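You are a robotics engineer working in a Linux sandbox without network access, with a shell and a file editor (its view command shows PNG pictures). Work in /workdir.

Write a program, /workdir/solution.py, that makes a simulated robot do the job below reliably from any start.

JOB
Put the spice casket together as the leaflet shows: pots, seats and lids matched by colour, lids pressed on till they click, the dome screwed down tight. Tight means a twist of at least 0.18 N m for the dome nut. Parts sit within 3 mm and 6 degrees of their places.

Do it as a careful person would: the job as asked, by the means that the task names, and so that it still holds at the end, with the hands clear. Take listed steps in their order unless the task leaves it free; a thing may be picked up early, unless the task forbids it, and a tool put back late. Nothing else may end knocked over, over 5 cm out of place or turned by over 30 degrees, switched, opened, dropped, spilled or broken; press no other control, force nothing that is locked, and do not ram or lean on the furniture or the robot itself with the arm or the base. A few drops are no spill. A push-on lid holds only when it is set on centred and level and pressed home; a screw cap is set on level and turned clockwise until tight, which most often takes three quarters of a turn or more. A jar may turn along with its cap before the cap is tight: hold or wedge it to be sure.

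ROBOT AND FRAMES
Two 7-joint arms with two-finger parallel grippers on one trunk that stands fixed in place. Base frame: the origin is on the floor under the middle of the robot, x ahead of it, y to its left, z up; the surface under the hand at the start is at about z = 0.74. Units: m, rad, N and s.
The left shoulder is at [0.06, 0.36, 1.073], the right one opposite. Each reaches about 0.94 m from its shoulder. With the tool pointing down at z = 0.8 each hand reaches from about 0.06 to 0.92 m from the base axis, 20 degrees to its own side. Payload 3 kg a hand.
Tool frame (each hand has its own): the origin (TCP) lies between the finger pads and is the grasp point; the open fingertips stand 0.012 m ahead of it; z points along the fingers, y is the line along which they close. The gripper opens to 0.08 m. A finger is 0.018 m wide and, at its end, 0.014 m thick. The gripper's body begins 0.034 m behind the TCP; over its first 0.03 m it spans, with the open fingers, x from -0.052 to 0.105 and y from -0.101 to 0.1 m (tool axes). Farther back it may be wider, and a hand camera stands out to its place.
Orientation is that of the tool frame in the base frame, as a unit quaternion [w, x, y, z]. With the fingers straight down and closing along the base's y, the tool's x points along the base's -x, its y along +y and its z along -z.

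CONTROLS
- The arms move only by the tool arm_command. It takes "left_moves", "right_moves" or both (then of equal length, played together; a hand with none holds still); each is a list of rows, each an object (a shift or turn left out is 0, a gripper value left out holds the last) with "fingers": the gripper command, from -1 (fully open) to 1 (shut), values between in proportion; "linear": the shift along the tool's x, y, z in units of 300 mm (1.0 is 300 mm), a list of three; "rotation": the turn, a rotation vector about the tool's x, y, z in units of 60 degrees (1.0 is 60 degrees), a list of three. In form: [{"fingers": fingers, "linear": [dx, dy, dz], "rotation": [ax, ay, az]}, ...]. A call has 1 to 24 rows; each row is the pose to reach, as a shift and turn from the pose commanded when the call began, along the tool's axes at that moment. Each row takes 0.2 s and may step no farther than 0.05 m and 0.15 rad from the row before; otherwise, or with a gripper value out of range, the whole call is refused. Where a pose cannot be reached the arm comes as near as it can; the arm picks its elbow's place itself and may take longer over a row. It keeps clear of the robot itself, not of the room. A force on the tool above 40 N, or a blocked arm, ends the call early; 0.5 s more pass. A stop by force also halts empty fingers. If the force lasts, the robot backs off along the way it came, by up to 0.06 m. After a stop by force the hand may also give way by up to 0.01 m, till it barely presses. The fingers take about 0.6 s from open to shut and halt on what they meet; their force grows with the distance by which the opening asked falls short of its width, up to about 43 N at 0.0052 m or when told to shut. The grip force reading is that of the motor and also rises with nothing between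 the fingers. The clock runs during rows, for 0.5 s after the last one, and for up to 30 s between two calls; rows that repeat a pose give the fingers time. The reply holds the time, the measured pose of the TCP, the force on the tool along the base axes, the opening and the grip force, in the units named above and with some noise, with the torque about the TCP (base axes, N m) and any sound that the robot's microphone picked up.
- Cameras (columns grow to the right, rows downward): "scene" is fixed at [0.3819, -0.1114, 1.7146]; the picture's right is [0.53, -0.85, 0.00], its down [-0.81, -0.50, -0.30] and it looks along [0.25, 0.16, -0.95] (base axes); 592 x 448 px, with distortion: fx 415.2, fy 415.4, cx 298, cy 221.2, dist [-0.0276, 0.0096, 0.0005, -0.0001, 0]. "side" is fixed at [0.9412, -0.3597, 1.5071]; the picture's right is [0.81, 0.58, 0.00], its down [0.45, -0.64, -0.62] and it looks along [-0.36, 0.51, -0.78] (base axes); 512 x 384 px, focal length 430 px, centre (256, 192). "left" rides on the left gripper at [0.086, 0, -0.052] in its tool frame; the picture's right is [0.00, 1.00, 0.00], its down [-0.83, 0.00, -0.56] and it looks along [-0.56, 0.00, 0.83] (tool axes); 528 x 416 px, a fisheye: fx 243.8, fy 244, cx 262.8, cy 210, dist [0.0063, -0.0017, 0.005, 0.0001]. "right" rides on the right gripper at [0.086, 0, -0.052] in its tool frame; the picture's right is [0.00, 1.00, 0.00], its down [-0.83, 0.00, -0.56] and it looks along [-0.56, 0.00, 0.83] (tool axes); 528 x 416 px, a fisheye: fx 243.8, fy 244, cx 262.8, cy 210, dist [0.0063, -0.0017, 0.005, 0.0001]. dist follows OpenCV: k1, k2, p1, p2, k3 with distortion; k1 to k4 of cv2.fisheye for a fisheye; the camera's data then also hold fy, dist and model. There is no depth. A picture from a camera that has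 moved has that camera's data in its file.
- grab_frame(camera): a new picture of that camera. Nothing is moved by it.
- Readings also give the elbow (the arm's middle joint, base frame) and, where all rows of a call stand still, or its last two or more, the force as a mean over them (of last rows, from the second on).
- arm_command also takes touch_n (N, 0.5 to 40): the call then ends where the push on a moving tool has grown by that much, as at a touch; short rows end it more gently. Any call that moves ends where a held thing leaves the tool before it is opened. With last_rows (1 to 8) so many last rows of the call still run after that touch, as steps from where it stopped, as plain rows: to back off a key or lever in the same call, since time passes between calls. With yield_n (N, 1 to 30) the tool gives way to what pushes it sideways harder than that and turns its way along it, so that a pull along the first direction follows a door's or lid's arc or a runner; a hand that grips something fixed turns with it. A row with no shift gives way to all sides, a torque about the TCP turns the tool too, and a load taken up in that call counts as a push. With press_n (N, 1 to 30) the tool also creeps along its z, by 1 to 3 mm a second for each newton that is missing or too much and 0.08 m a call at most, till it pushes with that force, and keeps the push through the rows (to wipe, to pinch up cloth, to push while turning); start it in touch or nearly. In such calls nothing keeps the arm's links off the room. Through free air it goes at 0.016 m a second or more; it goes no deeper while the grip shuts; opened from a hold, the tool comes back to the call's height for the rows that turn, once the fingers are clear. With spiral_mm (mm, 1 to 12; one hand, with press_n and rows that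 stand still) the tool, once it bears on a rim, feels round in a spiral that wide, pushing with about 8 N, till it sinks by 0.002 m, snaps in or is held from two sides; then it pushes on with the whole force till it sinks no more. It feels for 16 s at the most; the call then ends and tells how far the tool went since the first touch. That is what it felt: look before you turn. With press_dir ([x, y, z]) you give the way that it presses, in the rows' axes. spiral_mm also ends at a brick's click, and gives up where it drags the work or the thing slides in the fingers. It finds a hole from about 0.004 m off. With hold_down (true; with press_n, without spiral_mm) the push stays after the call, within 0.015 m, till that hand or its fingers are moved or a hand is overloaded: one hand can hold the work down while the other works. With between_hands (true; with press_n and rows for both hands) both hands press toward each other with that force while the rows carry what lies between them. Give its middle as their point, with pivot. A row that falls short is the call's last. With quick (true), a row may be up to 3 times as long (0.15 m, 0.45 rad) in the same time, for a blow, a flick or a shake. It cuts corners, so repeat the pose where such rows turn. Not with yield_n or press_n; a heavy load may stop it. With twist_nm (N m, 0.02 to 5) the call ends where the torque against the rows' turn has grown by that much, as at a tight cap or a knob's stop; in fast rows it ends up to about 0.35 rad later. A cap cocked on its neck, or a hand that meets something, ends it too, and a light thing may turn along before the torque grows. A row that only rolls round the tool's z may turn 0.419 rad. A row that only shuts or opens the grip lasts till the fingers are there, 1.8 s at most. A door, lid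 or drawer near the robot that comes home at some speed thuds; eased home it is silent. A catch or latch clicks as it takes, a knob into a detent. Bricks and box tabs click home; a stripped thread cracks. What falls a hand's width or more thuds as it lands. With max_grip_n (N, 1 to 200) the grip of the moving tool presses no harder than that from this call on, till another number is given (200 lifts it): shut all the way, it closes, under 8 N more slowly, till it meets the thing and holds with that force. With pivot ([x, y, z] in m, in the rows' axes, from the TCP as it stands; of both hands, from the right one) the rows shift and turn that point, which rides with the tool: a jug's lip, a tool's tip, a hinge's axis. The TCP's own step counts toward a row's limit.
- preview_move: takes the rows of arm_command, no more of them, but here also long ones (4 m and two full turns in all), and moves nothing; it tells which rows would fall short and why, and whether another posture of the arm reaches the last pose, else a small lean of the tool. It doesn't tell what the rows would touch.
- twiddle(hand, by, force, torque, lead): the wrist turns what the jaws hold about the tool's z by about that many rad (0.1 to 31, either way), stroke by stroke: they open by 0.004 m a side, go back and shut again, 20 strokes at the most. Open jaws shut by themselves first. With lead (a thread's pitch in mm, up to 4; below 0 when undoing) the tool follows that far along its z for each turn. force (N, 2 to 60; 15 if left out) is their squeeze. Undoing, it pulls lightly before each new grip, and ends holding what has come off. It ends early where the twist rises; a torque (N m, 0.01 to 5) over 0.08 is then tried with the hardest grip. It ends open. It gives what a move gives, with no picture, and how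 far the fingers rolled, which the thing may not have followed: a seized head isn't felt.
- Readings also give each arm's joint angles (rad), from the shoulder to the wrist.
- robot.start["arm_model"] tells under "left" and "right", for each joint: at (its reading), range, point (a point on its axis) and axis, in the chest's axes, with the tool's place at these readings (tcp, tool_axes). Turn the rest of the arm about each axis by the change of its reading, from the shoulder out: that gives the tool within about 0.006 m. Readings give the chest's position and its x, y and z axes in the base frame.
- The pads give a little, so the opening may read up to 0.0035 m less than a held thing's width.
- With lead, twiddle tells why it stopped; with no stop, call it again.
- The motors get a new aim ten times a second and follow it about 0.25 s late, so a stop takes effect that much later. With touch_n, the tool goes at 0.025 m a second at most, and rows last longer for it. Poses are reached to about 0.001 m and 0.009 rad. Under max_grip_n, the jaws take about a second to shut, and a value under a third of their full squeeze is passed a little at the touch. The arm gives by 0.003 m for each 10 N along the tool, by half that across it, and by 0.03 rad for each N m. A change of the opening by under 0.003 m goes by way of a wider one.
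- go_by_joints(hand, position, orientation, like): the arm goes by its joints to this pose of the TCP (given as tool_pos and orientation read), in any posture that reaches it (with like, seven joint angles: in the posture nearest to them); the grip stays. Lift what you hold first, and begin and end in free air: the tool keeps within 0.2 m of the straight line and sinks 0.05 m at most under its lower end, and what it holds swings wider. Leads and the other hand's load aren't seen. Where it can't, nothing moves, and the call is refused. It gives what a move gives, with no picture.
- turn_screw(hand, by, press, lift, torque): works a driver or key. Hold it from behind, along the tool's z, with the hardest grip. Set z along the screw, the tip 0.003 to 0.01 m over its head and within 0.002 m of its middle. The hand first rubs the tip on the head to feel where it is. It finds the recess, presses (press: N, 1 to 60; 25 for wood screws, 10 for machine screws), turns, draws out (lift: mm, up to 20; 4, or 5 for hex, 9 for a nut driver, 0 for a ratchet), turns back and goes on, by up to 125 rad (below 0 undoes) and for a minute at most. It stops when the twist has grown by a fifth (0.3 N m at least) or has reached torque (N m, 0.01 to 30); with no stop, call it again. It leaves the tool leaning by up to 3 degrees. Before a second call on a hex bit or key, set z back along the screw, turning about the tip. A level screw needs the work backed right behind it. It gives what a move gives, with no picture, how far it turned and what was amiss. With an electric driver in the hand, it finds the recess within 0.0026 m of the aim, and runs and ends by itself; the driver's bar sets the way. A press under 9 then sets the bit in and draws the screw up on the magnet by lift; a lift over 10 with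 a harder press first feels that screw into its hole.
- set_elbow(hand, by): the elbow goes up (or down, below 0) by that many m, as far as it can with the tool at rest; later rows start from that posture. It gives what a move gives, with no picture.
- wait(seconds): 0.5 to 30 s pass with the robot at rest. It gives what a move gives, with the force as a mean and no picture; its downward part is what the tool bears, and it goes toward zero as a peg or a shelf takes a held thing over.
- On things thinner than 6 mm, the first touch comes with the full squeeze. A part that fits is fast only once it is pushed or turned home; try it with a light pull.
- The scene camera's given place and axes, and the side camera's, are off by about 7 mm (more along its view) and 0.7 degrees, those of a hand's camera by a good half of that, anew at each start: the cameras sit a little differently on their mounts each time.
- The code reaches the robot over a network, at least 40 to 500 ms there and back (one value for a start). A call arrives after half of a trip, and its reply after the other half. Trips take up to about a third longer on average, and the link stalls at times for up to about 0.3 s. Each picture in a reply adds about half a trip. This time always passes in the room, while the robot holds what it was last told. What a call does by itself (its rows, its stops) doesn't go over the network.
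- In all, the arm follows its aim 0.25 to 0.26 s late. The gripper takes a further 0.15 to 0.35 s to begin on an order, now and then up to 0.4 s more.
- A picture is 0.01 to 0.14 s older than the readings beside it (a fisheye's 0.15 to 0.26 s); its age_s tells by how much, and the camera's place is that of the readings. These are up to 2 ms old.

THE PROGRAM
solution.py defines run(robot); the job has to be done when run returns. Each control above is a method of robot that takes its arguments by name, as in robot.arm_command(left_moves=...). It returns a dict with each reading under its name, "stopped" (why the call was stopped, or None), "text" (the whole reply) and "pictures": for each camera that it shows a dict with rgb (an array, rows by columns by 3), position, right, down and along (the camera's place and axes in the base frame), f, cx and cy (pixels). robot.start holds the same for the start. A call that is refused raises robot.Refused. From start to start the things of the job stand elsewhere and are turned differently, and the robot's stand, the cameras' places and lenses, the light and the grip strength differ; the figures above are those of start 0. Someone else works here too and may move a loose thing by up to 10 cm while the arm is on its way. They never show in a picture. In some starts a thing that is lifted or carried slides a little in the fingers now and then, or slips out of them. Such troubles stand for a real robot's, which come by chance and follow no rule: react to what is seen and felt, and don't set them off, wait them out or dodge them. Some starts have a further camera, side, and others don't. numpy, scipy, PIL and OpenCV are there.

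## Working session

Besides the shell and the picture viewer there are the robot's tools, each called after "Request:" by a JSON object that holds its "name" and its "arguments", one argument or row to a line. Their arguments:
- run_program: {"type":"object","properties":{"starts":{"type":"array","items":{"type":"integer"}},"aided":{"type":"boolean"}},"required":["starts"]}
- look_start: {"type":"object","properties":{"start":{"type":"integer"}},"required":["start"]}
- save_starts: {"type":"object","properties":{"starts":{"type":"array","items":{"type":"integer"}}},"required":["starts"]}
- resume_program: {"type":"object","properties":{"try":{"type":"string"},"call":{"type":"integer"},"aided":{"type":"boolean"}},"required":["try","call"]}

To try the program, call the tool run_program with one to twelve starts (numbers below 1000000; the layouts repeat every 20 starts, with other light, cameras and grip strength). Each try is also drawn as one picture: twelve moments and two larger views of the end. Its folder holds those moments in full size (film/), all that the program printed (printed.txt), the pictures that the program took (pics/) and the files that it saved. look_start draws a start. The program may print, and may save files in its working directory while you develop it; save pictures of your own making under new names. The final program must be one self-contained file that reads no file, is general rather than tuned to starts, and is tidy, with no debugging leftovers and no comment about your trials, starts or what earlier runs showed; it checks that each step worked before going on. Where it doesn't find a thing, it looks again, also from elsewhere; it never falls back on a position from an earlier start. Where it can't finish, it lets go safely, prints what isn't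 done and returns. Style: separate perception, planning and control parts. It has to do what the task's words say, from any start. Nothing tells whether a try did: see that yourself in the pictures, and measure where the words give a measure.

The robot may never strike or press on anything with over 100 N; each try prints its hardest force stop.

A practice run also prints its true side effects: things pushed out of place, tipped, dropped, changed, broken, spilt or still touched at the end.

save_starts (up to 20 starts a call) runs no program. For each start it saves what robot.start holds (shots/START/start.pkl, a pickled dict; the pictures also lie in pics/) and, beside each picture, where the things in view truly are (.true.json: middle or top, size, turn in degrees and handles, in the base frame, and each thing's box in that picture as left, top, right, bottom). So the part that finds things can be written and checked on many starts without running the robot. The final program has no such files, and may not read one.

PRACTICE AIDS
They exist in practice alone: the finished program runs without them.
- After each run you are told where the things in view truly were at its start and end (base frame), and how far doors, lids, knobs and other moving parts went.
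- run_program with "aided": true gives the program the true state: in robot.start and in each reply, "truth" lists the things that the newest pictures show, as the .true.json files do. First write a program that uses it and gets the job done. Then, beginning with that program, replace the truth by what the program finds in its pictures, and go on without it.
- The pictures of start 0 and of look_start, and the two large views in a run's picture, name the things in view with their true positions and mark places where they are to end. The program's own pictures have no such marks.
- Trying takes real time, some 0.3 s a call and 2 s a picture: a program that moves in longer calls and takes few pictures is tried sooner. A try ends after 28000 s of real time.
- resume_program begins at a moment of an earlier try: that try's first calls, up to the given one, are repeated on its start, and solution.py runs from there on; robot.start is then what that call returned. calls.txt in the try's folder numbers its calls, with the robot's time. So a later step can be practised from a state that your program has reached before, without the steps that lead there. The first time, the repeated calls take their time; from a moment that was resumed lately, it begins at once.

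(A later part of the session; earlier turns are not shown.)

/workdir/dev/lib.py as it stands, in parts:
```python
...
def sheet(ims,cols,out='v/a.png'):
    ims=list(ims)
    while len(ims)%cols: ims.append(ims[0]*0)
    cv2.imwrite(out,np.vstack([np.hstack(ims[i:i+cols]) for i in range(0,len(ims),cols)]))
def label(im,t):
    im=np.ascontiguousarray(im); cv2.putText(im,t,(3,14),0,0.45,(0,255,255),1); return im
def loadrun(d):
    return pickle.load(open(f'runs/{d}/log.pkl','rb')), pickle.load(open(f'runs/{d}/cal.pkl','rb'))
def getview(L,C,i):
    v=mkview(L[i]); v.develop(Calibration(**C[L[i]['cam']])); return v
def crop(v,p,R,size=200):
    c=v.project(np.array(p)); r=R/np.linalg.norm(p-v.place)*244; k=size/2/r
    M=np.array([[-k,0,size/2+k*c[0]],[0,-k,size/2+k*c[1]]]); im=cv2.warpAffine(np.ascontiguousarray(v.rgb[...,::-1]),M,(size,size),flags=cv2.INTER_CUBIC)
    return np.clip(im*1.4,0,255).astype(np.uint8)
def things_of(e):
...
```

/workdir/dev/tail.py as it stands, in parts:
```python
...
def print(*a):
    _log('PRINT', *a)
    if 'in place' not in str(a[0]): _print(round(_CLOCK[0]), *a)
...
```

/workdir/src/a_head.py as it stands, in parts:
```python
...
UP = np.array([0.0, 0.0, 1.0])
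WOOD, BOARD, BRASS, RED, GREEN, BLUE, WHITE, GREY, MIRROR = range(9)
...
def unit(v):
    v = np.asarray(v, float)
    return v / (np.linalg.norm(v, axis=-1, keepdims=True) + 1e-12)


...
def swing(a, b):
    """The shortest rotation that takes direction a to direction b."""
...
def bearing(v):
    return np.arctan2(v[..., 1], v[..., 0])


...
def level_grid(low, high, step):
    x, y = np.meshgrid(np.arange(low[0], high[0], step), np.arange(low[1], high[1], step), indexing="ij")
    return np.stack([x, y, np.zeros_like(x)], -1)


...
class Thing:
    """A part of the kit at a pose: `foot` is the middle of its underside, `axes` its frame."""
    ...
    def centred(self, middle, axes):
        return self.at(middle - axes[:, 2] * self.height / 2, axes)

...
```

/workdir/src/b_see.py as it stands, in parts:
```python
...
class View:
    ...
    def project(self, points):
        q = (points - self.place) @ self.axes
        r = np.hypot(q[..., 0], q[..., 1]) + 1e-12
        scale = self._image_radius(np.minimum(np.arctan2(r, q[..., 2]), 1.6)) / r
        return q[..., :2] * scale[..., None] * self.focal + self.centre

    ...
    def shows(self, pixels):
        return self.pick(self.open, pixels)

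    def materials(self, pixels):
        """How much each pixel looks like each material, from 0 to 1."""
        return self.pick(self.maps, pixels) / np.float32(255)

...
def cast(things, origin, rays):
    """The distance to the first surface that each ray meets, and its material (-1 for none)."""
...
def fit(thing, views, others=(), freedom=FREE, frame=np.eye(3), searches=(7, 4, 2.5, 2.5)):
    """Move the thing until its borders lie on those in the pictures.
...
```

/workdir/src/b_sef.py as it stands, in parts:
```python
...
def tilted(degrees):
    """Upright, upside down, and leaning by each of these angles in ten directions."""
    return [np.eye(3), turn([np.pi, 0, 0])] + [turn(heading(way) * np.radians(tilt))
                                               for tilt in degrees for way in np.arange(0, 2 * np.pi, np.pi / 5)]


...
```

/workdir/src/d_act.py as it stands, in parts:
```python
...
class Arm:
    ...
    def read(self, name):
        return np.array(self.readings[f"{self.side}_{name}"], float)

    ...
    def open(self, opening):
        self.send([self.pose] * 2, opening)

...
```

Request:
{"name": "run_program", "arguments": {
  "starts": [67,68,69,70,71,72],
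  "aided": true
}}

```text
start 67: the program ran to its end; ended at 525 s after 343 calls; force stops 0; side effects: none; picture: runs/015_start67/film.png
truly, at the start (base frame, m): casket dish middle [0.72, 0.255, 0.807], turned -90.0 degrees; red spice pot middle [0.8, 0.12, 0.771], turned -90.0 degrees; green spice pot middle [0.675, -0.06, 0.771], turned 14.0 degrees; blue spice pot middle [0.586, 0.184, 0.766], turned 174.0 degrees; white spice pot middle [0.8, 0.044, 0.771], turned -90.0 degrees; engraved dome middle [0.72, 0.442, 0.796], turned -90.0 degrees; red pot lid middle [0.556, 0.063, 0.751], turned 43.0 degrees; green pot lid middle [0.72, 0.12, 0.763], turned -90.0 degrees; blue pot lid middle [0.8, -0.032, 0.763], turned -90.0 degrees; white pot lid middle [0.732, 0.032, 0.763], turned -155.0 degrees; dome nut middle [0.808, -0.089, 0.755], turned -6.0 degrees; tumbler middle [0.625, -0.213, 0.769], turned -90.0 degrees; tumbler middle [0.625, -0.294, 0.769], turned -90.0 degrees; tumbler middle [0.706, -0.213, 0.769], turned -90.0 degrees; tumbler middle [0.706, -0.294, 0.769], turned -90.0 degrees; tumbler middle [0.625, -0.132, 0.769], turned -90.0 degrees
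truly, at the end (base frame, m): casket dish middle [0.72, 0.255, 0.807], turned -90.0 degrees; red spice pot middle [0.748, 0.228, 0.776], turned 30.0 degrees; green spice pot middle [0.747, 0.284, 0.776], turned 13.0 degrees; blue spice pot middle [0.692, 0.283, 0.776], turned 2.0 degrees; white spice pot middle [0.692, 0.227, 0.776], turned 153.0 degrees; engraved dome middle [0.72, 0.256, 0.807], turned -37.0 degrees; red pot lid middle [0.748, 0.228, 0.801], turned 21.0 degrees; green pot lid middle [0.747, 0.284, 0.801], turned -89.0 degrees; blue pot lid middle [0.692, 0.283, 0.801], turned -134.0 degrees; white pot lid middle [0.692, 0.227, 0.801], turned 83.0 degrees; dome nut middle [0.808, -0.089, 0.755], turned -6.0 degrees; brown carton left bottom flap middle [0.438, -0.44, 0.748], turned to 0.0 degrees (shut 90.0, open 0.0); brown carton front bottom flap middle [0.434, -0.47, 0.742], turned to 0.0 degrees (shut 90.0, open 0.0); brown carton back bottom flap middle [0.434, -0.61, 0.751], turned to 0.0 degrees (shut 90.0, open 0.0); brown carton left wall middle [0.515, -0.44, 0.748], turned to 2.0 degrees (shut 90.0, open 0.0); brown carton middle [0.515, -0.47, 0.742], turned -90.0 degrees
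truly, parts that move: brown carton left bottom flap turns from 90 (shut) to 0 (open) degrees: 0 at the start, 0 to 0 on the way, 0 at the end; brown carton front bottom flap turns from 90 (shut) to 0 (open) degrees: 0 at the start, 0 to 0 on the way, 0 at the end; brown carton back bottom flap turns from 90 (shut) to 0 (open) degrees: 0 at the start, 0 to 0 on the way, 0 at the end; brown carton left wall turns from 90 (shut) to 0 (open) degrees: 2 at the start, 2 to 2 on the way, 2 at the end
250 trouble: dropped on purpose white pot
519 stuck: out of reach: nut
519 stuck: out of reach: nut
519 stuck: out of reach: nut
524 not done: nut
fitted 9 clock 524.4 cpu 65

start 68: the program ran to its end; ended at 991 s after 448 calls; force stops 0; side effects: none; picture: runs/015_start68/film.png
truly, at the start (base frame, m): casket dish middle [0.717, 0.15, 0.807], turned -91.0 degrees; red spice pot middle [0.795, 0.014, 0.771], turned -91.0 degrees; green spice pot middle [0.633, -0.136, 0.771], turned -91.0 degrees; blue spice pot middle [0.635, 0.016, 0.771], turned -91.0 degrees; white spice pot middle [0.794, -0.062, 0.771], turned -91.0 degrees; engraved dome middle [0.719, 0.337, 0.796], turned -91.0 degrees; red pot lid middle [0.634, -0.06, 0.763], turned -91.0 degrees; green pot lid middle [0.731, 0.009, 0.763], turned 100.0 degrees; blue pot lid middle [0.895, -0.151, 0.751], turned 31.0 degrees; white pot lid middle [0.699, -0.085, 0.763], turned -173.0 degrees; dome nut middle [0.551, 0.004, 0.755], turned -160.0 degrees; tumbler middle [0.625, -0.313, 0.769], turned -90.0 degrees; tumbler middle [0.625, -0.232, 0.769], turned -90.0 degrees; tumbler middle [0.625, -0.394, 0.769], turned -90.0 degrees; tumbler middle [0.706, -0.313, 0.769],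 turned -90.0 degrees; tumbler middle [0.706, -0.232, 0.769], turned -90.0 degrees
truly, at the end (base frame, m): casket dish middle [0.702, 0.149, 0.807], turned -98.0 degrees; red spice pot middle [0.726, 0.117, 0.776], turned 165.0 degrees; green spice pot middle [0.733, 0.173, 0.776], turned 160.0 degrees; blue spice pot middle [0.678, 0.181, 0.776], turned 178.0 degrees; white spice pot middle [0.67, 0.125, 0.776], turned -36.0 degrees; engraved dome middle [0.701, 0.149, 0.807], turned -91.0 degrees; red pot lid middle [0.726, 0.117, 0.801], turned -126.0 degrees; green pot lid middle [0.733, 0.173, 0.801], turned -83.0 degrees; blue pot lid middle [0.678, 0.181, 0.801], turned 3.0 degrees; white pot lid middle [0.67, 0.125, 0.801], turned -136.0 degrees; dome nut middle [0.702, 0.149, 0.867], turned -178.0 degrees; brown carton left bottom flap middle [0.438, -0.54, 0.748], turned to 0.0 degrees (shut 90.0, open 0.0); brown carton front bottom flap middle [0.434, -0.57, 0.742], turned to 0.0 degrees (shut 90.0, open 0.0); brown carton left wall middle [0.515, -0.54, 0.748], turned to 2.0 degrees (shut 90.0, open 0.0); brown carton middle [0.515, -0.57, 0.742], turned -90.0 degrees; brown carton left top flap middle [0.593, -0.54, 0.748], turned to 0.0 degrees (shut 90.0, open 0.0)
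truly, parts that move: brown carton left bottom flap turns from 90 (shut) to 0 (open) degrees: 0 at the start, 0 to 0 on the way, 0 at the end; brown carton front bottom flap turns from 90 (shut) to 0 (open) degrees: 0 at the start, 0 to 0 on the way, 0 at the end; brown carton left wall turns from 90 (shut) to 0 (open) degrees: 2 at the start, 2 to 2 on the way, 2 at the end; brown carton left top flap turns from 90 (shut) to 0 (open) degrees: 0 at the start, 0 to 0 on the way, 0 at the end; brown carton front top flap turns from 90 (shut) to 0 (open) degrees: 0 at the start, 0 to 0 on the way, 0 at the end; brown carton back bottom flap turns from 90 (shut) to 0 (open) degrees: 0 at the start, 0 to 0 on the way, 0 at the end
166 trouble: the left arm was stopped: stopped in row 24 (left hand): the held thing left the tool; the commanded pose is now the measured one
294 trouble: dropped on purpose red pot
409 trouble: dropped on purpose white pot
544 trouble: dropped on purpose green lid
669 trouble: dropped on purpose blue lid
991 the casket is assembled
fitted 10 clock 991.2 cpu 78

start 69: the program ran to its end; ended at 919 s after 542 calls; force stops 0; side effects: none; picture: runs/015_start69/film.png
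truly, at the start (base frame, m): casket dish middle [0.617, 0.197, 0.807], turned -15.0 degrees; red spice pot middle [0.707, 0.063, 0.771], turned -90.0 degrees; green spice pot middle [0.573, -0.085, 0.771], turned -62.0 degrees; blue spice pot middle [0.547, 0.064, 0.771], turned -90.0 degrees; white spice pot middle [0.694, -0.068, 0.771], turned 85.0 degrees; engraved dome middle [0.629, 0.386, 0.796], turned -90.0 degrees; red pot lid middle [0.565, -0.014, 0.763], turned 3.0 degrees; green pot lid middle [0.627, 0.064, 0.763], turned -90.0 degrees; blue pot lid middle [0.74, -0.153, 0.751], turned -162.0 degrees; white pot lid middle [0.627, -0.012, 0.763], turned -90.0 degrees; dome nut middle [0.48, 0.043, 0.755], turned 173.0 degrees; tumbler middle [0.606, -0.263, 0.769], turned -90.0 degrees; tumbler middle [0.606, -0.344, 0.769], turned -90.0 degrees; tumbler middle [0.606, -0.182, 0.769], turned -90.0 degrees; tumbler middle [0.525, -0.263, 0.769], turned -90.0 degrees; shipping label middle [0.643, -0.47, 0.815], turned -90.0 degrees
truly, at the end (base frame, m): casket dish middle [0.617, 0.197, 0.807], turned -15.0 degrees; red spice pot middle [0.652, 0.217, 0.776], turned -20.0 degrees; green spice pot middle [0.597, 0.232, 0.776], turned 142.0 degrees; blue spice pot middle [0.582, 0.177, 0.776], turned -44.0 degrees; white spice pot middle [0.637, 0.163, 0.776], turned -125.0 degrees; engraved dome middle [0.617, 0.197, 0.807], turned -91.0 degrees; red pot lid middle [0.652, 0.217, 0.801], turned 163.0 degrees; green pot lid middle [0.597, 0.232, 0.801], turned -67.0 degrees; blue pot lid middle [0.582, 0.177, 0.801], turned -49.0 degrees; white pot lid middle [0.637, 0.163, 0.801], turned -151.0 degrees; dome nut middle [0.431, -0.088, 0.754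], turned -21.0 degrees; brown carton left wall middle [0.415, -0.49, 0.748], turned to 2.0 degrees (shut 90.0, open 0.0); brown carton left bottom flap middle [0.338, -0.49, 0.748], turned to 0.0 degrees (shut 90.0, open 0.0); brown carton middle [0.415, -0.52, 0.742], turned -90.0 degrees; brown carton left top flap middle [0.493, -0.49, 0.748], turned to 0.0 degrees (shut 90.0, open 0.0); brown carton front bottom flap middle [0.334, -0.52, 0.742], turned to 0.0 degrees (shut 90.0, open 0.0)
truly, parts that move: brown carton left wall turns from 90 (shut) to 0 (open) degrees: 2 at the start, 2 to 2 on the way, 2 at the end; brown carton left bottom flap turns from 90 (shut) to 0 (open) degrees: 0 at the start, 0 to 0 on the way, 0 at the end; brown carton left top flap turns from 90 (shut) to 0 (open) degrees: 0 at the start, 0 to 0 on the way, 0 at the end; brown carton front bottom flap turns from 90 (shut) to 0 (open) degrees: 0 at the start, 0 to 0 on the way, 0 at the end; brown carton back wall turns from 90 (shut) to 0 (open) degrees: 178 at the start, 178 to 178 on the way, 178 at the end; brown carton back bottom flap turns from 90 (shut) to 0 (open) degrees: 0 at the start, 0 to 0 on the way, 0 at the end
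145 trouble: dropped on purpose blue pot
261 trouble: dropped on purpose red pot
359 trouble: the green pot cannot be put in with this grip
402 trouble: dropped on purpose green pot
465 trouble: dropped on purpose red lid
706 trouble: dropped on purpose nut
893 trouble: the fingers did not close on the nut
908 trouble: the hand met something beside the nut
913 stuck: out of reach: nut
919 not done: nut
fitted 9 clock 918.6 cpu 105

start 70: the program ran to its end; ended at 510 s after 274 calls; force stops 0; side effects: pot red on the floor; picture: runs/015_start70/film.png
truly, at the start (base frame, m): casket dish middle [0.605, 0.157, 0.807], turned 0.0 degrees; red spice pot middle [0.818, 0.017, 0.771], turned -138.0 degrees; green spice pot middle [0.558, -0.185, 0.759], turned -85.0 degrees; blue spice pot middle [0.56, 0.007, 0.759], turned 20.0 degrees; white spice pot middle [0.8, -0.056, 0.771], turned -90.0 degrees; engraved dome middle [0.72, 0.342, 0.796], turned -90.0 degrees; red pot lid middle [0.64, -0.056, 0.763], turned -90.0 degrees; green pot lid middle [0.72, 0.056, 0.763], turned 176.0 degrees; blue pot lid middle [0.827, -0.185, 0.758], turned 121.0 degrees; white pot lid middle [0.72, -0.056, 0.763], turned -90.0 degrees; dome nut middle [0.573, -0.075, 0.755], turned -38.0 degrees; tumbler middle [0.625, -0.232, 0.769], turned -90.0 degrees; tumbler middle [0.625, -0.313, 0.769], turned -90.0 degrees; tumbler middle [0.706, -0.232, 0.769], turned -90.0 degrees; tumbler middle [0.706, -0.313, 0.769], turned -90.0 degrees; blue work board middle [0.72, 0.13, 0.746], turned -90.0 degrees
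truly, at the end (base frame, m): casket dish middle [0.644, 0.17, 0.807], turned 22.0 degrees; red spice pot middle [0.015, -0.619, 0.019], turned -127.0 degrees; green spice pot middle [0.608, 0.185, 0.776], turned 76.0 degrees; blue spice pot middle [0.629, 0.134, 0.776], turned -56.0 degrees; white spice pot middle [0.681, 0.155, 0.776], turned -177.0 degrees; engraved dome middle [0.72, 0.342, 0.796], turned -90.0 degrees; red pot lid middle [0.64, -0.056, 0.763], turned -90.0 degrees; green pot lid middle [0.72, 0.056, 0.763], turned 176.0 degrees; blue pot lid middle [0.827, -0.185, 0.758], turned 121.0 degrees; white pot lid middle [0.72, -0.056, 0.763], turned -90.0 degrees; dome nut middle [0.573, -0.075, 0.755], turned -38.0 degrees; brown carton left bottom flap middle [0.438, -0.54, 0.748], turned to 0.0 degrees (shut 90.0, open 0.0); brown carton front bottom flap middle [0.434, -0.57, 0.742], turned to 0.0 degrees (shut 90.0, open 0.0); brown carton left wall middle [0.515, -0.54, 0.748], turned to 2.0 degrees (shut 90.0, open 0.0); brown carton middle [0.515, -0.57, 0.742], turned -90.0 degrees; brown carton left top flap middle [0.593, -0.54, 0.748], turned to 0.0 degrees (shut 90.0, open 0.0)
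truly, parts that move: brown carton left bottom flap turns from 90 (shut) to 0 (open) degrees: 0 at the start, 0 to 0 on the way, 0 at the end; brown carton front bottom flap turns from 90 (shut) to 0 (open) degrees: 0 at the start, 0 to 0 on the way, 0 at the end; brown carton left wall turns from 90 (shut) to 0 (open) degrees: 2 at the start, 2 to 2 on the way, 2 at the end; brown carton left top flap turns from 90 (shut) to 0 (open) degrees: 0 at the start, 0 to 0 on the way, 0 at the end
286 trouble: the left arm was stopped: stopped in row 8 (left hand): the held thing left the tool; the commanded pose is now the measured one
352 trouble: the left arm was stopped: stopped in row 7 (left hand): the held thing left the tool; the commanded pose is now the measured one
491 trouble: the left arm was stopped: stopped in row 11 (left hand): the held thing left the tool; the commanded pose is now the measured one
495 stuck: out of reach: red pot
495 stuck: out of reach: red pot
510 not done: red pot, red lid, green lid, blue lid, white lid, dome, nut
fitted 3 clock 510.1 cpu 59

start 71: the program ran to its end; ended at 440 s after 278 calls; force stops 0; side effects: none; picture: runs/015_start71/film.png
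truly, at the start (base frame, m): casket dish middle [0.565, 0.105, 0.803], turned 167.0 degrees; red spice pot middle [0.8, -0.03, 0.771], turned -90.0 degrees; green spice pot middle [0.561, -0.22, 0.759], turned 104.0 degrees; blue spice pot middle [0.64, -0.03, 0.771], turned -90.0 degrees; white spice pot middle [0.8, -0.106, 0.771], turned -90.0 degrees; engraved dome middle [0.72, 0.292, 0.796], turned -90.0 degrees; red pot lid middle [0.568, -0.15, 0.751], turned 173.0 degrees; green pot lid middle [0.734, -0.01, 0.763], turned -17.0 degrees; blue pot lid middle [0.825, -0.229, 0.759], turned -76.0 degrees; white pot lid middle [0.727, -0.146, 0.763], turned -78.0 degrees; dome nut middle [0.564, -0.091, 0.755], turned 99.0 degrees; blue work board middle [0.72, 0.08, 0.746], turned -90.0 degrees; tumbler middle [0.625, -0.282, 0.769], turned -90.0 degrees; tumbler middle [0.625, -0.363, 0.769], turned -90.0 degrees; tumbler middle [0.706, -0.282, 0.769], turned -90.0 degrees; tumbler middle [0.625, -0.444, 0.769], turned -90.0 degrees
truly, at the end (base frame, m): casket dish middle [0.52, 0.106, 0.795], turned -161.0 degrees; red spice pot middle [0.502, 0.07, 0.764], turned -39.0 degrees; green spice pot middle [0.556, 0.088, 0.764], turned -92.0 degrees; blue spice pot middle [0.529, 0.142, 0.77], turned -48.0 degrees; white spice pot middle [0.484, 0.125, 0.764], turned -106.0 degrees; engraved dome middle [0.72, 0.292, 0.796], turned -90.0 degrees; red pot lid middle [0.568, -0.15, 0.751], turned 173.0 degrees; green pot lid middle [0.734, -0.01, 0.763], turned -17.0 degrees; blue pot lid middle [0.826, -0.229, 0.759], turned -77.0 degrees; white pot lid middle [0.727, -0.146, 0.763], turned -78.0 degrees; dome nut middle [0.564, -0.091, 0.755], turned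 99.0 degrees; brown carton left bottom flap middle [0.438, -0.59, 0.748], turned to 0.0 degrees (shut 90.0, open 0.0); brown carton front bottom flap middle [0.434, -0.62, 0.742], turned to 0.0 degrees (shut 90.0, open 0.0); brown carton left wall middle [0.515, -0.59, 0.748], turned to 2.0 degrees (shut 90.0, open 0.0); brown carton middle [0.515, -0.62, 0.742], turned -90.0 degrees; tumbler middle [0.625, -0.444, 0.769], turned -90.0 degrees
truly, parts that move: brown carton left bottom flap turns from 90 (shut) to 0 (open) degrees: 0 at the start, 0 to 0 on the way, 0 at the end; brown carton front bottom flap turns from 90 (shut) to 0 (open) degrees: 0 at the start, 0 to 0 on the way, 0 at the end; brown carton left wall turns from 90 (shut) to 0 (open) degrees: 2 at the start, 2 to 2 on the way, 2 at the end
155 trouble: the right arm was stopped: stopped in row 9 (right hand): the held thing left the tool; the commanded pose is now the measured one
179 trouble: dropped on purpose green pot
255 trouble: dropped on purpose white pot
426 trouble: dropped on purpose blue pot
430 stuck: out of reach: blue pot
430 stuck: out of reach: blue pot
440 not done: blue pot, red lid, green lid, blue lid, white lid, dome, nut
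fitted 3 clock 439.8 cpu 63

start 72: the program ran to its end; ended at 154 s after 118 calls; force stops 0; side effects: none; picture: runs/015_start72/film.png
truly, at the start (base frame, m): casket dish middle [0.561, 0.26, 0.803], turned -171.0 degrees; red spice pot middle [0.8, 0.12, 0.771], turned -90.0 degrees; green spice pot middle [0.586, -0.036, 0.766], turned 116.0 degrees; blue spice pot middle [0.573, 0.108, 0.759], turned -25.0 degrees; white spice pot middle [0.812, 0.017, 0.771], turned -91.0 degrees; engraved dome middle [0.72, 0.442, 0.796], turned -90.0 degrees; red pot lid middle [0.64, 0.044, 0.763], turned -90.0 degrees; green pot lid middle [0.708, 0.144, 0.763], turned 47.0 degrees; blue pot lid middle [0.795, -0.114, 0.751], turned 94.0 degrees; white pot lid middle [0.72, 0.044, 0.763], turned -90.0 degrees; dome nut middle [0.693, -0.042, 0.767], turned 64.0 degrees; tumbler middle [0.625, -0.132, 0.769], turned -90.0 degrees; blue work board middle [0.72, 0.23, 0.746], turned -90.0 degrees; tumbler middle [0.625, -0.213, 0.769], turned -90.0 degrees; tumbler middle [0.706, -0.132, 0.769], turned -90.0 degrees; tumbler middle [0.706, -0.213, 0.769], turned -90.0 degrees
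truly, at the end (base frame, m): casket dish middle [0.56, 0.259, 0.803], turned -170.0 degrees; red spice pot middle [0.8, 0.12, 0.771], turned -90.0 degrees; green spice pot middle [0.586, -0.036, 0.766], turned 116.0 degrees; blue spice pot middle [0.573, 0.108, 0.759], turned -25.0 degrees; white spice pot middle [0.812, 0.017, 0.771], turned -91.0 degrees; engraved dome middle [0.72, 0.442, 0.796], turned -90.0 degrees; red pot lid middle [0.64, 0.044, 0.763], turned -90.0 degrees; green pot lid middle [0.708, 0.144, 0.763], turned 47.0 degrees; blue pot lid middle [0.795, -0.114, 0.751], turned 94.0 degrees; white pot lid middle [0.72, 0.044, 0.763], turned -90.0 degrees; dome nut middle [0.693, -0.042, 0.767], turned 64.0 degrees; brown carton left bottom flap middle [0.438, -0.44, 0.748], turned to 0.0 degrees (shut 90.0, open 0.0); brown carton front bottom flap middle [0.434, -0.47, 0.742], turned to 0.0 degrees (shut 90.0, open 0.0); brown carton back bottom flap middle [0.434, -0.61, 0.751], turned to 0.0 degrees (shut 90.0, open 0.0); brown carton left wall middle [0.515, -0.44, 0.748], turned to 2.0 degrees (shut 90.0, open 0.0); brown carton middle [0.515, -0.47, 0.742], turned -90.0 degrees
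truly, parts that move: brown carton left bottom flap turns from 90 (shut) to 0 (open) degrees: 0 at the start, 0 to 0 on the way, 0 at the end; brown carton front bottom flap turns from 90 (shut) to 0 (open) degrees: 0 at the start, 0 to 0 on the way, 0 at the end; brown carton back bottom flap turns from 90 (shut) to 0 (open) degrees: 0 at the start, 0 to 0 on the way, 0 at the end; brown carton left wall turns from 90 (shut) to 0 (open) degrees: 2 at the start, 2 to 2 on the way, 2 at the end
134 trouble: the right arm cannot get there
154 not done: red pot, green pot, blue pot, white pot, red lid, green lid, blue lid, white lid, dome, nut
fitted 0 clock 154.0 cpu 30
```

```bash
cd /workdir && f(){ awk -v a=$2 -v b=$3 '$1>a && $1<b' runs/015_start$1/log.txt | grep -vE "#[0-9]* picture" | sed 's/; the commanded pose is now the measured one//; s/(1 is at the shoulder)//' | cut -c1-${4:-210}; }; echo == 72; f 72 122 155 230 | tail -22; echo == 70; f 70 270 500 | grep -E "TAKE|SEE red pot|max_grip|STOP|GRIP|ASIDE|MISS"
```

```text
== 72
 133.8 ASIDE
 133.8   #106 preview_move right hand would fall short: row 21, 22, 23, 24 (row 21: the arm is stretched; short by 0.003 m and 0.175 rad; no clear posture reaches the last pose from here; it does with the tool turned by [0.506, 0.
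 133.8 ASIDE
 133.8   #107 preview_move right hand would fall short: row 21, 22, 23, 24 (row 21: the arm is stretched; short by 0.003 m and 0.175 rad; no clear posture reaches the last pose from here; it does with the tool turned by [0.506, 0.
 133.8 ASIDE
 133.8   #108 preview_move right hand would fall short: row 21, 22, 23, 24 (row 21: the arm is stretched; short by 0.003 m and 0.175 rad; no clear posture reaches the last pose from here; it does with the tool turned by [0.506, 0.
 133.8 ASIDE
 133.8   #109 preview_move right hand would fall short: row 21, 22, 23, 24 (row 21: the arm is stretched; short by 0.003 m and 0.175 rad; no clear posture reaches the last pose from here; it does with the tool turned by [0.506, 0.
 133.8 ASIDE
 133.8   #110 preview_move right hand would fall short: row 21, 22, 23, 24 (row 21: the arm is stretched; short by 0.003 m and 0.175 rad; no clear posture reaches the last pose from here; it does with the tool turned by [0.506, 0.
 133.8 ASIDE
 133.8   #111 preview_move right hand would fall short: row 21, 22, 23, 24 (row 21: the arm is stretched; short by 0.003 m and 0.175 rad; no clear posture reaches the last pose from here; it does with the tool turned by [0.506, 0.
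 133.8 ASIDE
 133.8   #112 preview_move right hand would fall short: row 21, 22, 23, 24 (row 21: the arm is stretched; short by 0.003 m and 0.175 rad; no clear posture reaches the last pose from here; it does with the tool turned by [0.506, 0.
 133.8 ASIDE
 133.8   #113 preview_move right hand would fall short: row 21, 22, 23, 24 (row 21: the arm is stretched; short by 0.003 m and 0.175 rad; no clear posture reaches the last pose from here; it does with the tool turned by [0.506, 0.
 133.8 PRINT trouble: the right arm cannot get there
 144.9   #114 r 20r [12.2  6.5 58.4] [0 0 0] {'touch_n': 4.0} -> [556.8 262.1 838.5] F [-0.4, 0.8, -0.3] Tz -0.02 w 7.4 43.1 q [ 0.3 -0.4  0.7 -0.4]  STOP the force on the tool changed by as much as was asked; the c
 146.5   #115 r 2r [0. 0. 0.] [0 0 0]  -> [555.9 260.9 838.4] F [1.5, 0.1, 0.1] Tz -0.01 w 21.2 0.2 q [ 0.3 -0.4  0.7 -0.4] 
 147.8   #116 r 2r [ -6.1  -3.3 -29.2] [0 0 0]  -> [557.  261.2 869.1] F [0.1, -0.2, -0.1] Tz -0.01 w 21.2 0.1 q [ 0.4 -0.4  0.8 -0.4] 
 154.0   #118 r 21r [ 710.9   62.2 -373.7] [ 4 14 85]  -> [ 399.2 -498.4 1078.5] F [0.3, 0.4, 0.2] Tz 0.0 w 79.5 0.1 q [-0.1 -0.1  1.1 -0.3] 
 154.0 PRINT not done: red pot, green pot, blue pot, white pot, red lid, green lid, blue lid, white lid, dome, nut
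== 70
 276.2 SEE red pot [818.8  17.3 771. ] tilt 0.0 sup 0.80 | err [0.8 0.3 0. ] true tilt 0 (#157)
 282.7   #160 l 2r [0. 0. 0.] [0 0 0] {'max_grip_n': 200.0} -> [817.6  17.4 788.7] F [-0.2, -0.5, -0.1] Tz 0.0 w 43.4 40.7 q [ 0.2 -0.2  0.6  0.2] 
 285.8   #162 l 24r [ 147.    79.6 -188.8] [ 47   0 128]  -> [795.7  38.9 897.7] F [0.3, 0.9, 1.3] Tz -0.02 w 0.0 29.8 q [ 0.3 -0.3  0.8 -0.2]  STOP the held thing left the tool; the commanded pose is now the 
 290.5 SEE red pot [833.5  56.5 769.3] tilt 93.2 sup 0.85 | err [ 3.5 -0.5 -4.7] true tilt 90 (#166)
 290.5 TAKE white pot right cost 5.6 direct False pitch 0.25 z [ 2.3  0.9 -9.7] cpu 41
 312.9   #176 r 2r [0. 0. 0.] [0 0 0] {'max_grip_n': 200.0} -> [799.  -55.2 788.8] F [-0.6, -0.5, -0.9] Tz -0.02 w 42.9 41.1 q [ 0.3 -0.4  0.7  0.2] 
 312.9 ASIDE
 318.4 GRIP white pot [506.7  33.7 782. ] tilt 0.4 sup 0.92 | err [-0.3  0.7  1. ] true tilt 1 (#180) moved [0.5 0.3 1.6] [ 0.1  0.2 -0. ] foot [ 8.6  0.2 36.4] pitch -14.6
 322.5   #182 r 9r [ 6.6 -0.  25.1] [0 0 0] {'touch_n': 4.0} -> [504.9  31.1 779.9] F [-1.1, -0.2, -0.5] Tz 0.01 w 43.0 40.2 q [ 0.1 -0.7  0.3  1.5]  STOP the force on the tool changed by as much as was asked; 
 328.2 TAKE white pot left cost 1.4 direct True pitch -0.12 z [-0.6 -1.  -9.9] cpu 43
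 349.3   #198 l 2r [0. 0. 0.] [0 0 0] {'max_grip_n': 200.0} -> [505.8  31.  775.7] F [-1.4, -0.5, -0.7] Tz -0.03 w 43.3 40.8 q [ 0.4 -0.3  0.4  1.8] 
 352.1   #200 l 14r [-194.  -106.3 -153. ] [-8  0 61]  -> [536.6  52.1 925.6] F [0.5, 0.6, 0.2] Tz -0.01 w 0.0 31.6 q [ 0.6 -0.1  0.8  1.5]  STOP the held thing left the tool; the commanded pose is now the 
 353.5 TAKE white pot left cost 1.0 direct True pitch -0.12 z [ -0.4   0.1 -10. ] cpu 45
 369.6 TAKE white pot left cost 1.1 direct True pitch -0.12 z [-0.7 -0.9 -9.9] cpu 47
 390.5   #220 l 2r [0. 0. 0.] [0 0 0] {'max_grip_n': 200.0} -> [479.9  43.9 772.8] F [0.5, -0.3, -0.4] Tz 0.0 w 43.1 40.9 q [ 0.3 -0.1  0.4  1.6] 
 396.2 GRIP white pot [699.7 153.  893.9] tilt 0.4 sup 0.70 | err [-0.3  0.  -0.1] true tilt 0 (#224) moved [ 0. -0. -0.] [ 0.  0. -0.] foot [-3.6 -0.  32.9] pitch 6.9
 402.5   #228 l 7r [-2.3 -0.  18.9] [0 0 0] {'touch_n': 4.0} -> [681.9 145.2 795. ] F [0.2, 0.3, -0.7] Tz -0.01 w 43.1 40.6 q [ 0.4 -0.3  0.9  0.4]  STOP the force on the tool changed by as much as was asked; t
 404.1   #229 l 5r [-1.6 -0.  12.9] [0 0 0] {'touch_n': 7.0} -> [681.8 145.4 794.8] F [-0.5, -0.4, -0.4] Tz 0.0 w 43.1 41.1 q [ 0.3 -0.3  0.9  0.4]  STOP the force on the tool changed by as much as was asked; t
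 436.8 TAKE red pot left cost 14.7 direct False pitch 0.00 z [ 4.9 -0.8 -8.7] cpu 50
 458.2 SEE red pot [829.9  56.7 774.3] tilt 92.1 sup 0.76 | err [-0.1 -0.3  0.3] true tilt 90 (#252)
 458.2 TAKE red pot left cost 14.6 direct False pitch 0.00 z [ 3.7 -0.7 -9.3] cpu 52
 480.2 SEE red pot [830.3  57.1 774.5] tilt 92.9 sup 0.76 | err [0.3 0.1 0.5] true tilt 90 (#262)
 486.5   #265 l 2r [0. 0. 0.] [0 0 0] {'max_grip_n': 200.0} -> [823.3  57.1 794.2] F [0.6, 0.3, 0.3] Tz -0.04 w 37.6 41.0 q [ 0.6 -1.   0.7 -2.6] 
 486.5 ASIDE
 490.7   #267 l 11r [-257.5  109.4 -125.2] [ -3 -22  -2]  -> [516.8  33.8 806.9] F [0.6, 0.1, -0.2] Tz 0.01 w 0.0 24.9 q [ 0.8 -0.9  0.7 -2.2]  STOP the held thing left the tool; the commanded pose is now the 
 495.3 SEE red pot [646.1 167.5 779.8] tilt 64.4 sup 0.50 | err [631.1 786.5 760.8] true tilt 0 (#271)
```

```bash
cd /workdir && f(){ awk -v a=$2 -v b=$3 '$1>a && $1<b' runs/015_start$1/log.txt | grep -vE "#[0-9]* picture" | sed 's/; the commanded pose is now the measured one//; s/(1 is at the shoulder)//' | cut -c1-${4:-190}; }; for s in 67 68 69 71; do echo == $s; grep -A40 -E "DROP|held thing left" runs/015_start$s/log.txt | awk '/DROP|held thing left the tool; the c.*$/{if($0!~/PRINT/){print $1, "drop", $3, $4; n=0}} /SEE (red|green|blue|white|nut)|TAKE/{if(n<2)print; n++}' | cut -c1-150; done; echo == 69; f 69 840 920 | grep -E "TAKE|SEE|max_grip|STOP|PRINT"
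```

```text
== 67
249.8 drop white pot
 253.8 SEE white pot [656.1 153.1 771.1] tilt 92.5 sup 0.85 | err [-0.9 -1.9 -2.9] true tilt 90 (#164)
 253.8 TAKE white pot left cost 12.3 direct False pitch -1.70 z [ 1.7 -0.4 -9.8] cpu 44
== 68
165.5 drop l 24r
 191.9 SEE green pot [746.3 177.8 776. ] tilt 0.0 sup 0.83 | err [ 0.3 -0.2  0. ] true tilt 0 (#100)
 191.9 TAKE green pot left cost 1.8 direct True pitch -0.12 z [-0.6 -1.  -9.9] cpu 41
293.5 drop red pot
 298.1 SEE red pot [729.   54.8 773.9] tilt 18.8 sup 0.83 | err [ 1.  -0.2 -3.1] true tilt 18 (#156)
 298.1 TAKE red pot left cost 1.7 direct True pitch -0.25 z [ 1.3  1.7 -9.8] cpu 48
409.3 drop white pot
 415.0 SEE white pot [767.4 -35.2 771. ] tilt 0.0 sup 0.80 | err [-0.6 -0.2 -0. ] true tilt 0 (#218)
 415.0 TAKE white pot right cost 1.8 direct True pitch -0.25 z [ 2.4 -0.6 -9.7] cpu 53
544.1 drop green lid
 545.5 SEE green lid [737.4 172.1 803.3] tilt 18.4 sup 0.74 | err [ 1.4  1.1 -1.7] true tilt 19 (#289)
 545.5 TAKE green lid left cost 2.2 direct True pitch -0.20 z [ 0.3 -2.5 -9.7] cpu 64
668.7 drop blue lid
 673.4 SEE blue lid [731.1 -79.  763.5] tilt 0.0 sup 0.58 | err [-0.9  0.   0.5] true tilt 0 (#361)
 673.4 TAKE blue lid left cost 1.9 direct True pitch -0.20 z [ 1.7 -1.  -9.8] cpu 71
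== 69
144.9 drop blue pot
 149.3 SEE blue pot [581.8 176.7 776. ] tilt 0.0 sup 0.77 | err [-0.2 -0.3  0. ] true tilt 0 (#91)
 149.3 TAKE blue pot right cost 1.8 direct True pitch -0.12 z [ 0.8  0.8 -9.9] cpu 34
260.6 drop red pot
 261.9 SEE red pot [657.9 217.8 782.9] tilt 35.8 sup 0.51 | err [ 0.9  0.8 -1.1] true tilt 31 (#152)
 261.9 TAKE red pot left cost 6.4 direct False pitch -0.70 z [ 0.8 -2.4 -9.7] cpu 44
401.8 drop green pot
 406.4 SEE green pot [599.1 230.8 776. ] tilt 0.0 sup 0.51 | err [ 2.1 -1.2  0. ] true tilt 0 (#240)
 406.4 TAKE green pot left cost 8.5 direct True pitch -0.25 z [ 1.2 -2.1 -9.7] cpu 55
465.4 drop red lid
 466.7 SEE red lid [593.6  69.3 763.5] tilt 0.0 sup 0.68 | err [ 0.6 -0.7 -1.5] true tilt 5 (#274)
 466.7 TAKE white lid left cost 0.9 direct True pitch -0.00 z [  0.   0. -10.] cpu 61
705.5 drop nut 
 778.9 SEE nut [377.7 -83.1 755. ] tilt 0.0 sup 0.83 | err [-3.3 -3.1  1. ] true tilt 90 (#456)
 778.9 TAKE nut left cost 0.8 direct True pitch -0.00 z [  0.   0. -10.] cpu 98
== 71
154.7 drop r 19r
 155.8 SEE blue pot [629.5 -62.6 767. ] tilt 84.2 sup 0.73 | err [-3.5 -3.6 -7. ] true tilt 90 (#108)
 155.8 TAKE green pot right cost 1.1 direct True pitch -0.12 z [-1.1  0.5 -9.9] cpu 36
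179.3 drop green pot
 183.3 SEE green pot [575.4  11.8 759. ] tilt 0.0 sup 0.76 | err [ 0.4  0.8 -0. ] true tilt 0 (#124)
 183.3 TAKE green pot right cost 1.1 direct True pitch -0.12 z [ 1.  -0.6 -9.9] cpu 38
255.1 drop white pot
 258.9 SEE white pot [485.7 123.3 764. ] tilt 0.0 sup 0.77 | err [-0.3  0.3  0. ] true tilt 0 (#173)
 258.9 TAKE white pot right cost 1.8 direct True pitch -0.12 z [ 1.2 -0.1 -9.9] cpu 47
426.4 drop blue pot
 430.3 SEE blue pot [528.6 143.3 767.4] tilt 72.9 sup 0.82 | err [-0.4  1.3 -2.6] true tilt 74 (#276)
== 69
 842.8 SEE nut [382.9 -81.1 758.2] tilt 53.9 sup 0.56 | err [ 1.9 -1.1  4.2] true tilt 90 (#493)
 842.8 TAKE nut left cost 4.8 direct False pitch -0.90 z [ -0.4   0.3 -10. ] cpu 101
 855.3 SEE nut [381.9 -81.8 757.5] tilt 52.2 sup 0.63 | err [ 0.9 -1.8  3.5] true tilt 90 (#501)
 861.1   #504 l 2r [0. 0. 0.] [0 0 0] {'max_grip_n': 200.0} -> [379.4 -81.2 759.6] F [0.2, -0.2, 0.0] Tz 0.02 w 28.6 24.0 q [ 0.2 -0.3  0.4 -2.2] 
 871.6   #511 l 9r [-14.7  -0.1  21.4] [0 0 0] {'touch_n': 4.0} -> [424.4 -97.6 760.5] F [-0.2, -0.2, 0.3] Tz 0.02 w 28.4 24.3 q [-0.4 -0.8  0.5 -0.9]  STOP the force on the tool changed by 
 877.2 SEE nut [429.8 -91.1 755. ] tilt 0.0 sup 0.63 | err [-1.2 -3.1  1. ] true tilt 90 (#516)
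 877.2 TAKE nut left cost 0.8 direct True pitch -0.00 z [ -0.   0. -10.] cpu 103
 885.6 SEE nut [432.9 -89.5 755. ] tilt 0.0 sup 0.61 | err [ 1.9 -1.5  1. ] true tilt 90 (#520)
 892.8   #524 l 2r [0. 0. 0.] [0 0 0] {'max_grip_n': 200.0} -> [431.6 -89.3 755.7] F [-0.7, -0.8, 0.0] Tz -0.01 w 30.9 23.7 q [-0.3  0.4  0.5  0.6] 
 892.8 PRINT trouble: the fingers did not close on the nut
 897.3 TAKE nut left cost 0.8 direct True pitch -0.00 z [ -0.   0. -10.] cpu 104
 901.6 SEE nut [435.4 -90.3 750.6] tilt 7.7 sup 0.68 | err [ 4.4 -2.3 -3.4] true tilt 90 (#532)
 908.5   #536 l 6r [-0.1 -0.2 28.9] [0 0 0] {'touch_n': 5.0} -> [434.4 -90.9 756.6] F [-0.1, -0.1, 0.8] Tz -0.03 w 40.8 0.0 q [-0.4  0.3  0.5  0.8]  STOP the force on the tool changed by as 
 908.5 PRINT trouble: the hand met something beside the nut
 913.0 PRINT stuck: out of reach: nut
 918.6 PRINT not done: nut
```

```bash
cd /workdir && cat > dev/c1.py <<'E'
exec(open('/workdir/dev/lib.py').read())
ims=[]
L,C=loadrun('015_start69')
for i,e in enumerate(L):
    T=things_of(e)
    if e['n']>440 and 'nut' in T:
        v=getview(L,C,i); d=np.linalg.norm(T['nut'].true_mid-v.place)
        if d<0.24: ims.append(label(crop(v,T['nut'].true_mid,0.03,200),f"{i} #{e['n']} d{d:.2f} yaw{T['nut'].true_yaw}"))
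ims=ims[:10]
L,C=loadrun('015_start71'); v=getview(L,C,len(L)-1); T=things_of(L[-1])
ims.append(crop(v,T['dish'].foot+UP*0.03,0.09,200)); ims.append(crop(v,T['blue pot'].true_mid,0.05,200))
sheet(ims,6); print([t for t in L[-1]['truth'] if 'blue spice' in t['name']])
L,C=loadrun('015_start69'); print([t for t in L[-1]['truth'] if 'nut' in t['name']])
E
python dev/c1.py
```

```text
[{'name': 'blue spice pot', 'centre': [0.529, 0.142, 0.77], 'size': [0.044, 0.044, 0.038], 'yaw': -48.0, 'tilt': 74, 'foot_top_z': [0.736, 0.805]}]
[{'name': 'dome nut', 'centre': [0.431, -0.088, 0.754], 'size': [0.028, 0.028, 0.03], 'yaw': -21.0, 'tilt': 90, 'foot_top_z': [0.734, 0.773]}]
```

View /workdir/v/a.png

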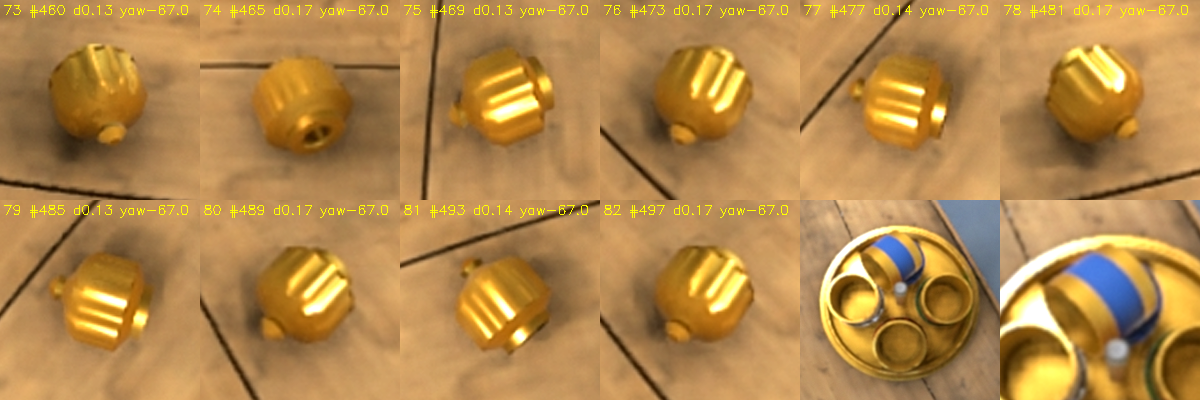

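```bash
cd /workdir && cat > dev/n1.py <<'E'
exec(open('/workdir/dev/lib.py').read())
def mismatch(thing, views, others=()):
    tot=0
    for view in views:
        sight = thing.middle - view.place
        disc = level_grid((-1, -1), (1.01, 1.01), 1 / 20).reshape(-1, 3)
        disc = disc[np.linalg.norm(disc, axis=1) <= 1] * 0.022
        rays = unit(sight + disc @ swing(UP, unit(sight)).T)
        depth, material = cast([thing], view.place, rays)
        px=view.project(view.place+rays); m=view.materials(px); sh=view.shows(px)
        floor=np.clip(m[:,WOOD]+m[:,BOARD],0,1)
        tot+=(np.where(material>=0,floor,m[:,BRASS])*sh).sum()/ (material>=0).sum()
    return tot/len(views)
def trial(mid,V,tag):
    res=[]
    for k,axes in enumerate(tilted((90,))):
        g=Thing('nut').centred(mid+[0.002,-0.001,0],axes); f=fit(g,V,[],np.array([0.02,0.02,0.003,0.3,0.3,0.3]),searches=(7,4,2.5,2.5)); res.append((f.support,mismatch(f,V),np.degrees(f.tilt),np.degrees(bearing(f.axis)),k))
    a=sorted(res,key=lambda r:-r[0]); b=sorted(res,key=lambda r:r[1])
    fmt=lambda r:f'[s{r[0]:.2f} m{r[1]:.3f} t{r[2]:.0f} b{r[3]:.0f}]'
    print(tag,'up',fmt(res[0]),'| by support',*map(fmt,a[:3]),'| by mismatch',*map(fmt,b[:3]))
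L,C=loadrun('015_start69')
for I in ([73,74],[74,75],[76,77],[78,79],[80,81],[73],[75],[77],[79]):
    trial(things_of(L[I[0]])['nut'].true_mid,[getview(L,C,i) for i in I],str(I))
for d in ('015_start69','015_start68','014_start62','012_start51'):
    L,C=loadrun(d); c=[]
    for i,e in enumerate(L):
        T=things_of(e)
        if 'nut' in T and T['nut'].true_tilt<2 and T['nut'].true_mid[2]<0.78:
            c.append((np.linalg.norm(T['nut'].true_mid-e['pic']['position']),i))
    I=[i for _,i in sorted(c)[:2]]; V=[getview(L,C,i) for i in I]; mid=things_of(L[I[0]])['nut'].true_mid
    trial(mid,V,d[-2:]+str(I)); trial(mid,V[:1],d[-2:]+str(I[:1]))
E
python dev/n1.py
```

```text
[73, 74] up [s0.70 m0.057 t8 b-38] | by support [s0.83 m0.065 t91 b23] [s0.72 m0.082 t91 b-158] [s0.70 m0.057 t8 b-38] | by mismatch [s0.70 m0.057 t8 b-38] [s0.70 m0.065 t173 b152] [s0.83 m0.065 t91 b23]
[74, 75] up [s0.64 m0.089 t25 b161] | by support [s0.83 m0.093 t87 b22] [s0.64 m0.089 t25 b161] [s0.61 m0.101 t160 b0] | by mismatch [s0.64 m0.089 t25 b161] [s0.83 m0.093 t87 b22] [s0.61 m0.101 t160 b0]
[76, 77] up [s0.64 m0.109 t16 b96] | by support [s0.76 m0.091 t91 b23] [s0.64 m0.109 t16 b96] [s0.60 m0.082 t170 b-71] | by mismatch [s0.60 m0.082 t170 b-71] [s0.76 m0.091 t91 b23] [s0.64 m0.109 t16 b96]
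[78, 79] up [s0.50 m0.096 t4 b14] | by support [s0.82 m0.081 t86 b23] [s0.53 m0.130 t96 b-25] [s0.53 m0.078 t172 b-100] | by mismatch [s0.53 m0.078 t172 b-100] [s0.82 m0.081 t86 b23] [s0.50 m0.096 t4 b14]
[80, 81] up [s0.55 m0.099 t5 b139] | by support [s0.82 m0.082 t89 b23] [s0.62 m0.110 t90 b-157] [s0.55 m0.088 t175 b79] | by mismatch [s0.82 m0.082 t89 b23] [s0.55 m0.088 t175 b79] [s0.55 m0.099 t5 b139]
[73] up [s0.70 m0.063 t25 b11] | by support [s0.84 m0.048 t91 b24] [s0.79 m0.060 t92 b-157] [s0.70 m0.063 t25 b11] | by mismatch [s0.84 m0.048 t91 b24] [s0.66 m0.057 t174 b117] [s0.79 m0.060 t92 b-157]
[75] up [s0.66 m0.112 t15 b87] | by support [s0.80 m0.084 t80 b27] [s0.66 m0.112 t15 b87] [s0.58 m0.091 t79 b87] | by mismatch [s0.57 m0.081 t156 b52] [s0.80 m0.084 t80 b27] [s0.58 m0.091 t79 b87]
[77] up [s0.57 m0.119 t12 b138] | by support [s0.69 m0.093 t99 b20] [s0.57 m0.119 t12 b138] [s0.52 m0.161 t103 b-48] | by mismatch [s0.69 m0.093 t99 b20] [s0.57 m0.119 t12 b138] [s0.51 m0.133 t108 b-22]
[79] up [s0.52 m0.112 t2 b10] | by support [s0.83 m0.082 t77 b24] [s0.53 m0.103 t113 b-29] [s0.52 m0.112 t2 b10] | by mismatch [s0.83 m0.082 t77 b24] [s0.53 m0.103 t113 b-29] [s0.52 m0.112 t2 b10]
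69[36, 62] up [s0.79 m0.166 t2 b147] | by support [s0.79 m0.166 t2 b147] [s0.74 m0.127 t170 b-26] [s0.62 m0.207 t96 b-7] | by mismatch [s0.74 m0.127 t170 b-26] [s0.79 m0.166 t2 b147] [s0.62 m0.176 t101 b56]
69[36] up [s0.80 m0.111 t8 b-147] | by support [s0.80 m0.111 t8 b-147] [s0.69 m0.114 t102 b57] [s0.68 m0.073 t167 b0] | by mismatch [s0.68 m0.073 t167 b0] [s0.58 m0.093 t78 b-157] [s0.80 m0.111 t8 b-147]
68[62, 42] up [s0.84 m0.034 t2 b-178] | by support [s0.84 m0.034 t2 b-178] [s0.77 m0.041 t176 b106] [s0.66 m0.079 t103 b55] | by mismatch [s0.84 m0.034 t2 b-178] [s0.77 m0.041 t176 b106] [s0.59 m0.077 t76 b-127]
68[62] up [s0.79 m0.038 t1 b146] | by support [s0.79 m0.038 t1 b146] [s0.71 m0.064 t68 b-129] [s0.70 m0.047 t179 b-165] | by mismatch [s0.79 m0.038 t1 b146] [s0.65 m0.046 t86 b13] [s0.70 m0.047 t179 b-165]
62[48, 46] up [s0.60 m0.233 t3 b-86] | by support [s0.60 m0.233 t3 b-86] [s0.54 m0.234 t54 b-167] [s0.53 m0.212 t178 b-127] | by mismatch [s0.53 m0.212 t178 b-127] [s0.47 m0.216 t101 b24] [s0.44 m0.225 t86 b-125]
62[48] up [s0.79 m0.014 t3 b-86] | by support [s0.79 m0.014 t3 b-86] [s0.71 m0.028 t54 b-167] [s0.71 m0.018 t178 b-127] | by mismatch [s0.79 m0.014 t3 b-86] [s0.67 m0.017 t92 b84] [s0.71 m0.018 t178 b-127]
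51[54, 41] up [s0.82 m0.073 t5 b-36] | by support [s0.82 m0.073 t5 b-36] [s0.77 m0.046 t174 b106] [s0.73 m0.088 t86 b18] | by mismatch [s0.77 m0.046 t174 b106] [s0.70 m0.054 t83 b-168] [s0.82 m0.073 t5 b-36]
51[54] up [s0.83 m0.055 t4 b-142] | by support [s0.83 m0.055 t4 b-142] [s0.76 m0.059 t91 b11] [s0.75 m0.027 t177 b51] | by mismatch [s0.75 m0.027 t177 b51] [s0.72 m0.035 t84 b-169] [s0.83 m0.055 t4 b-142]
```

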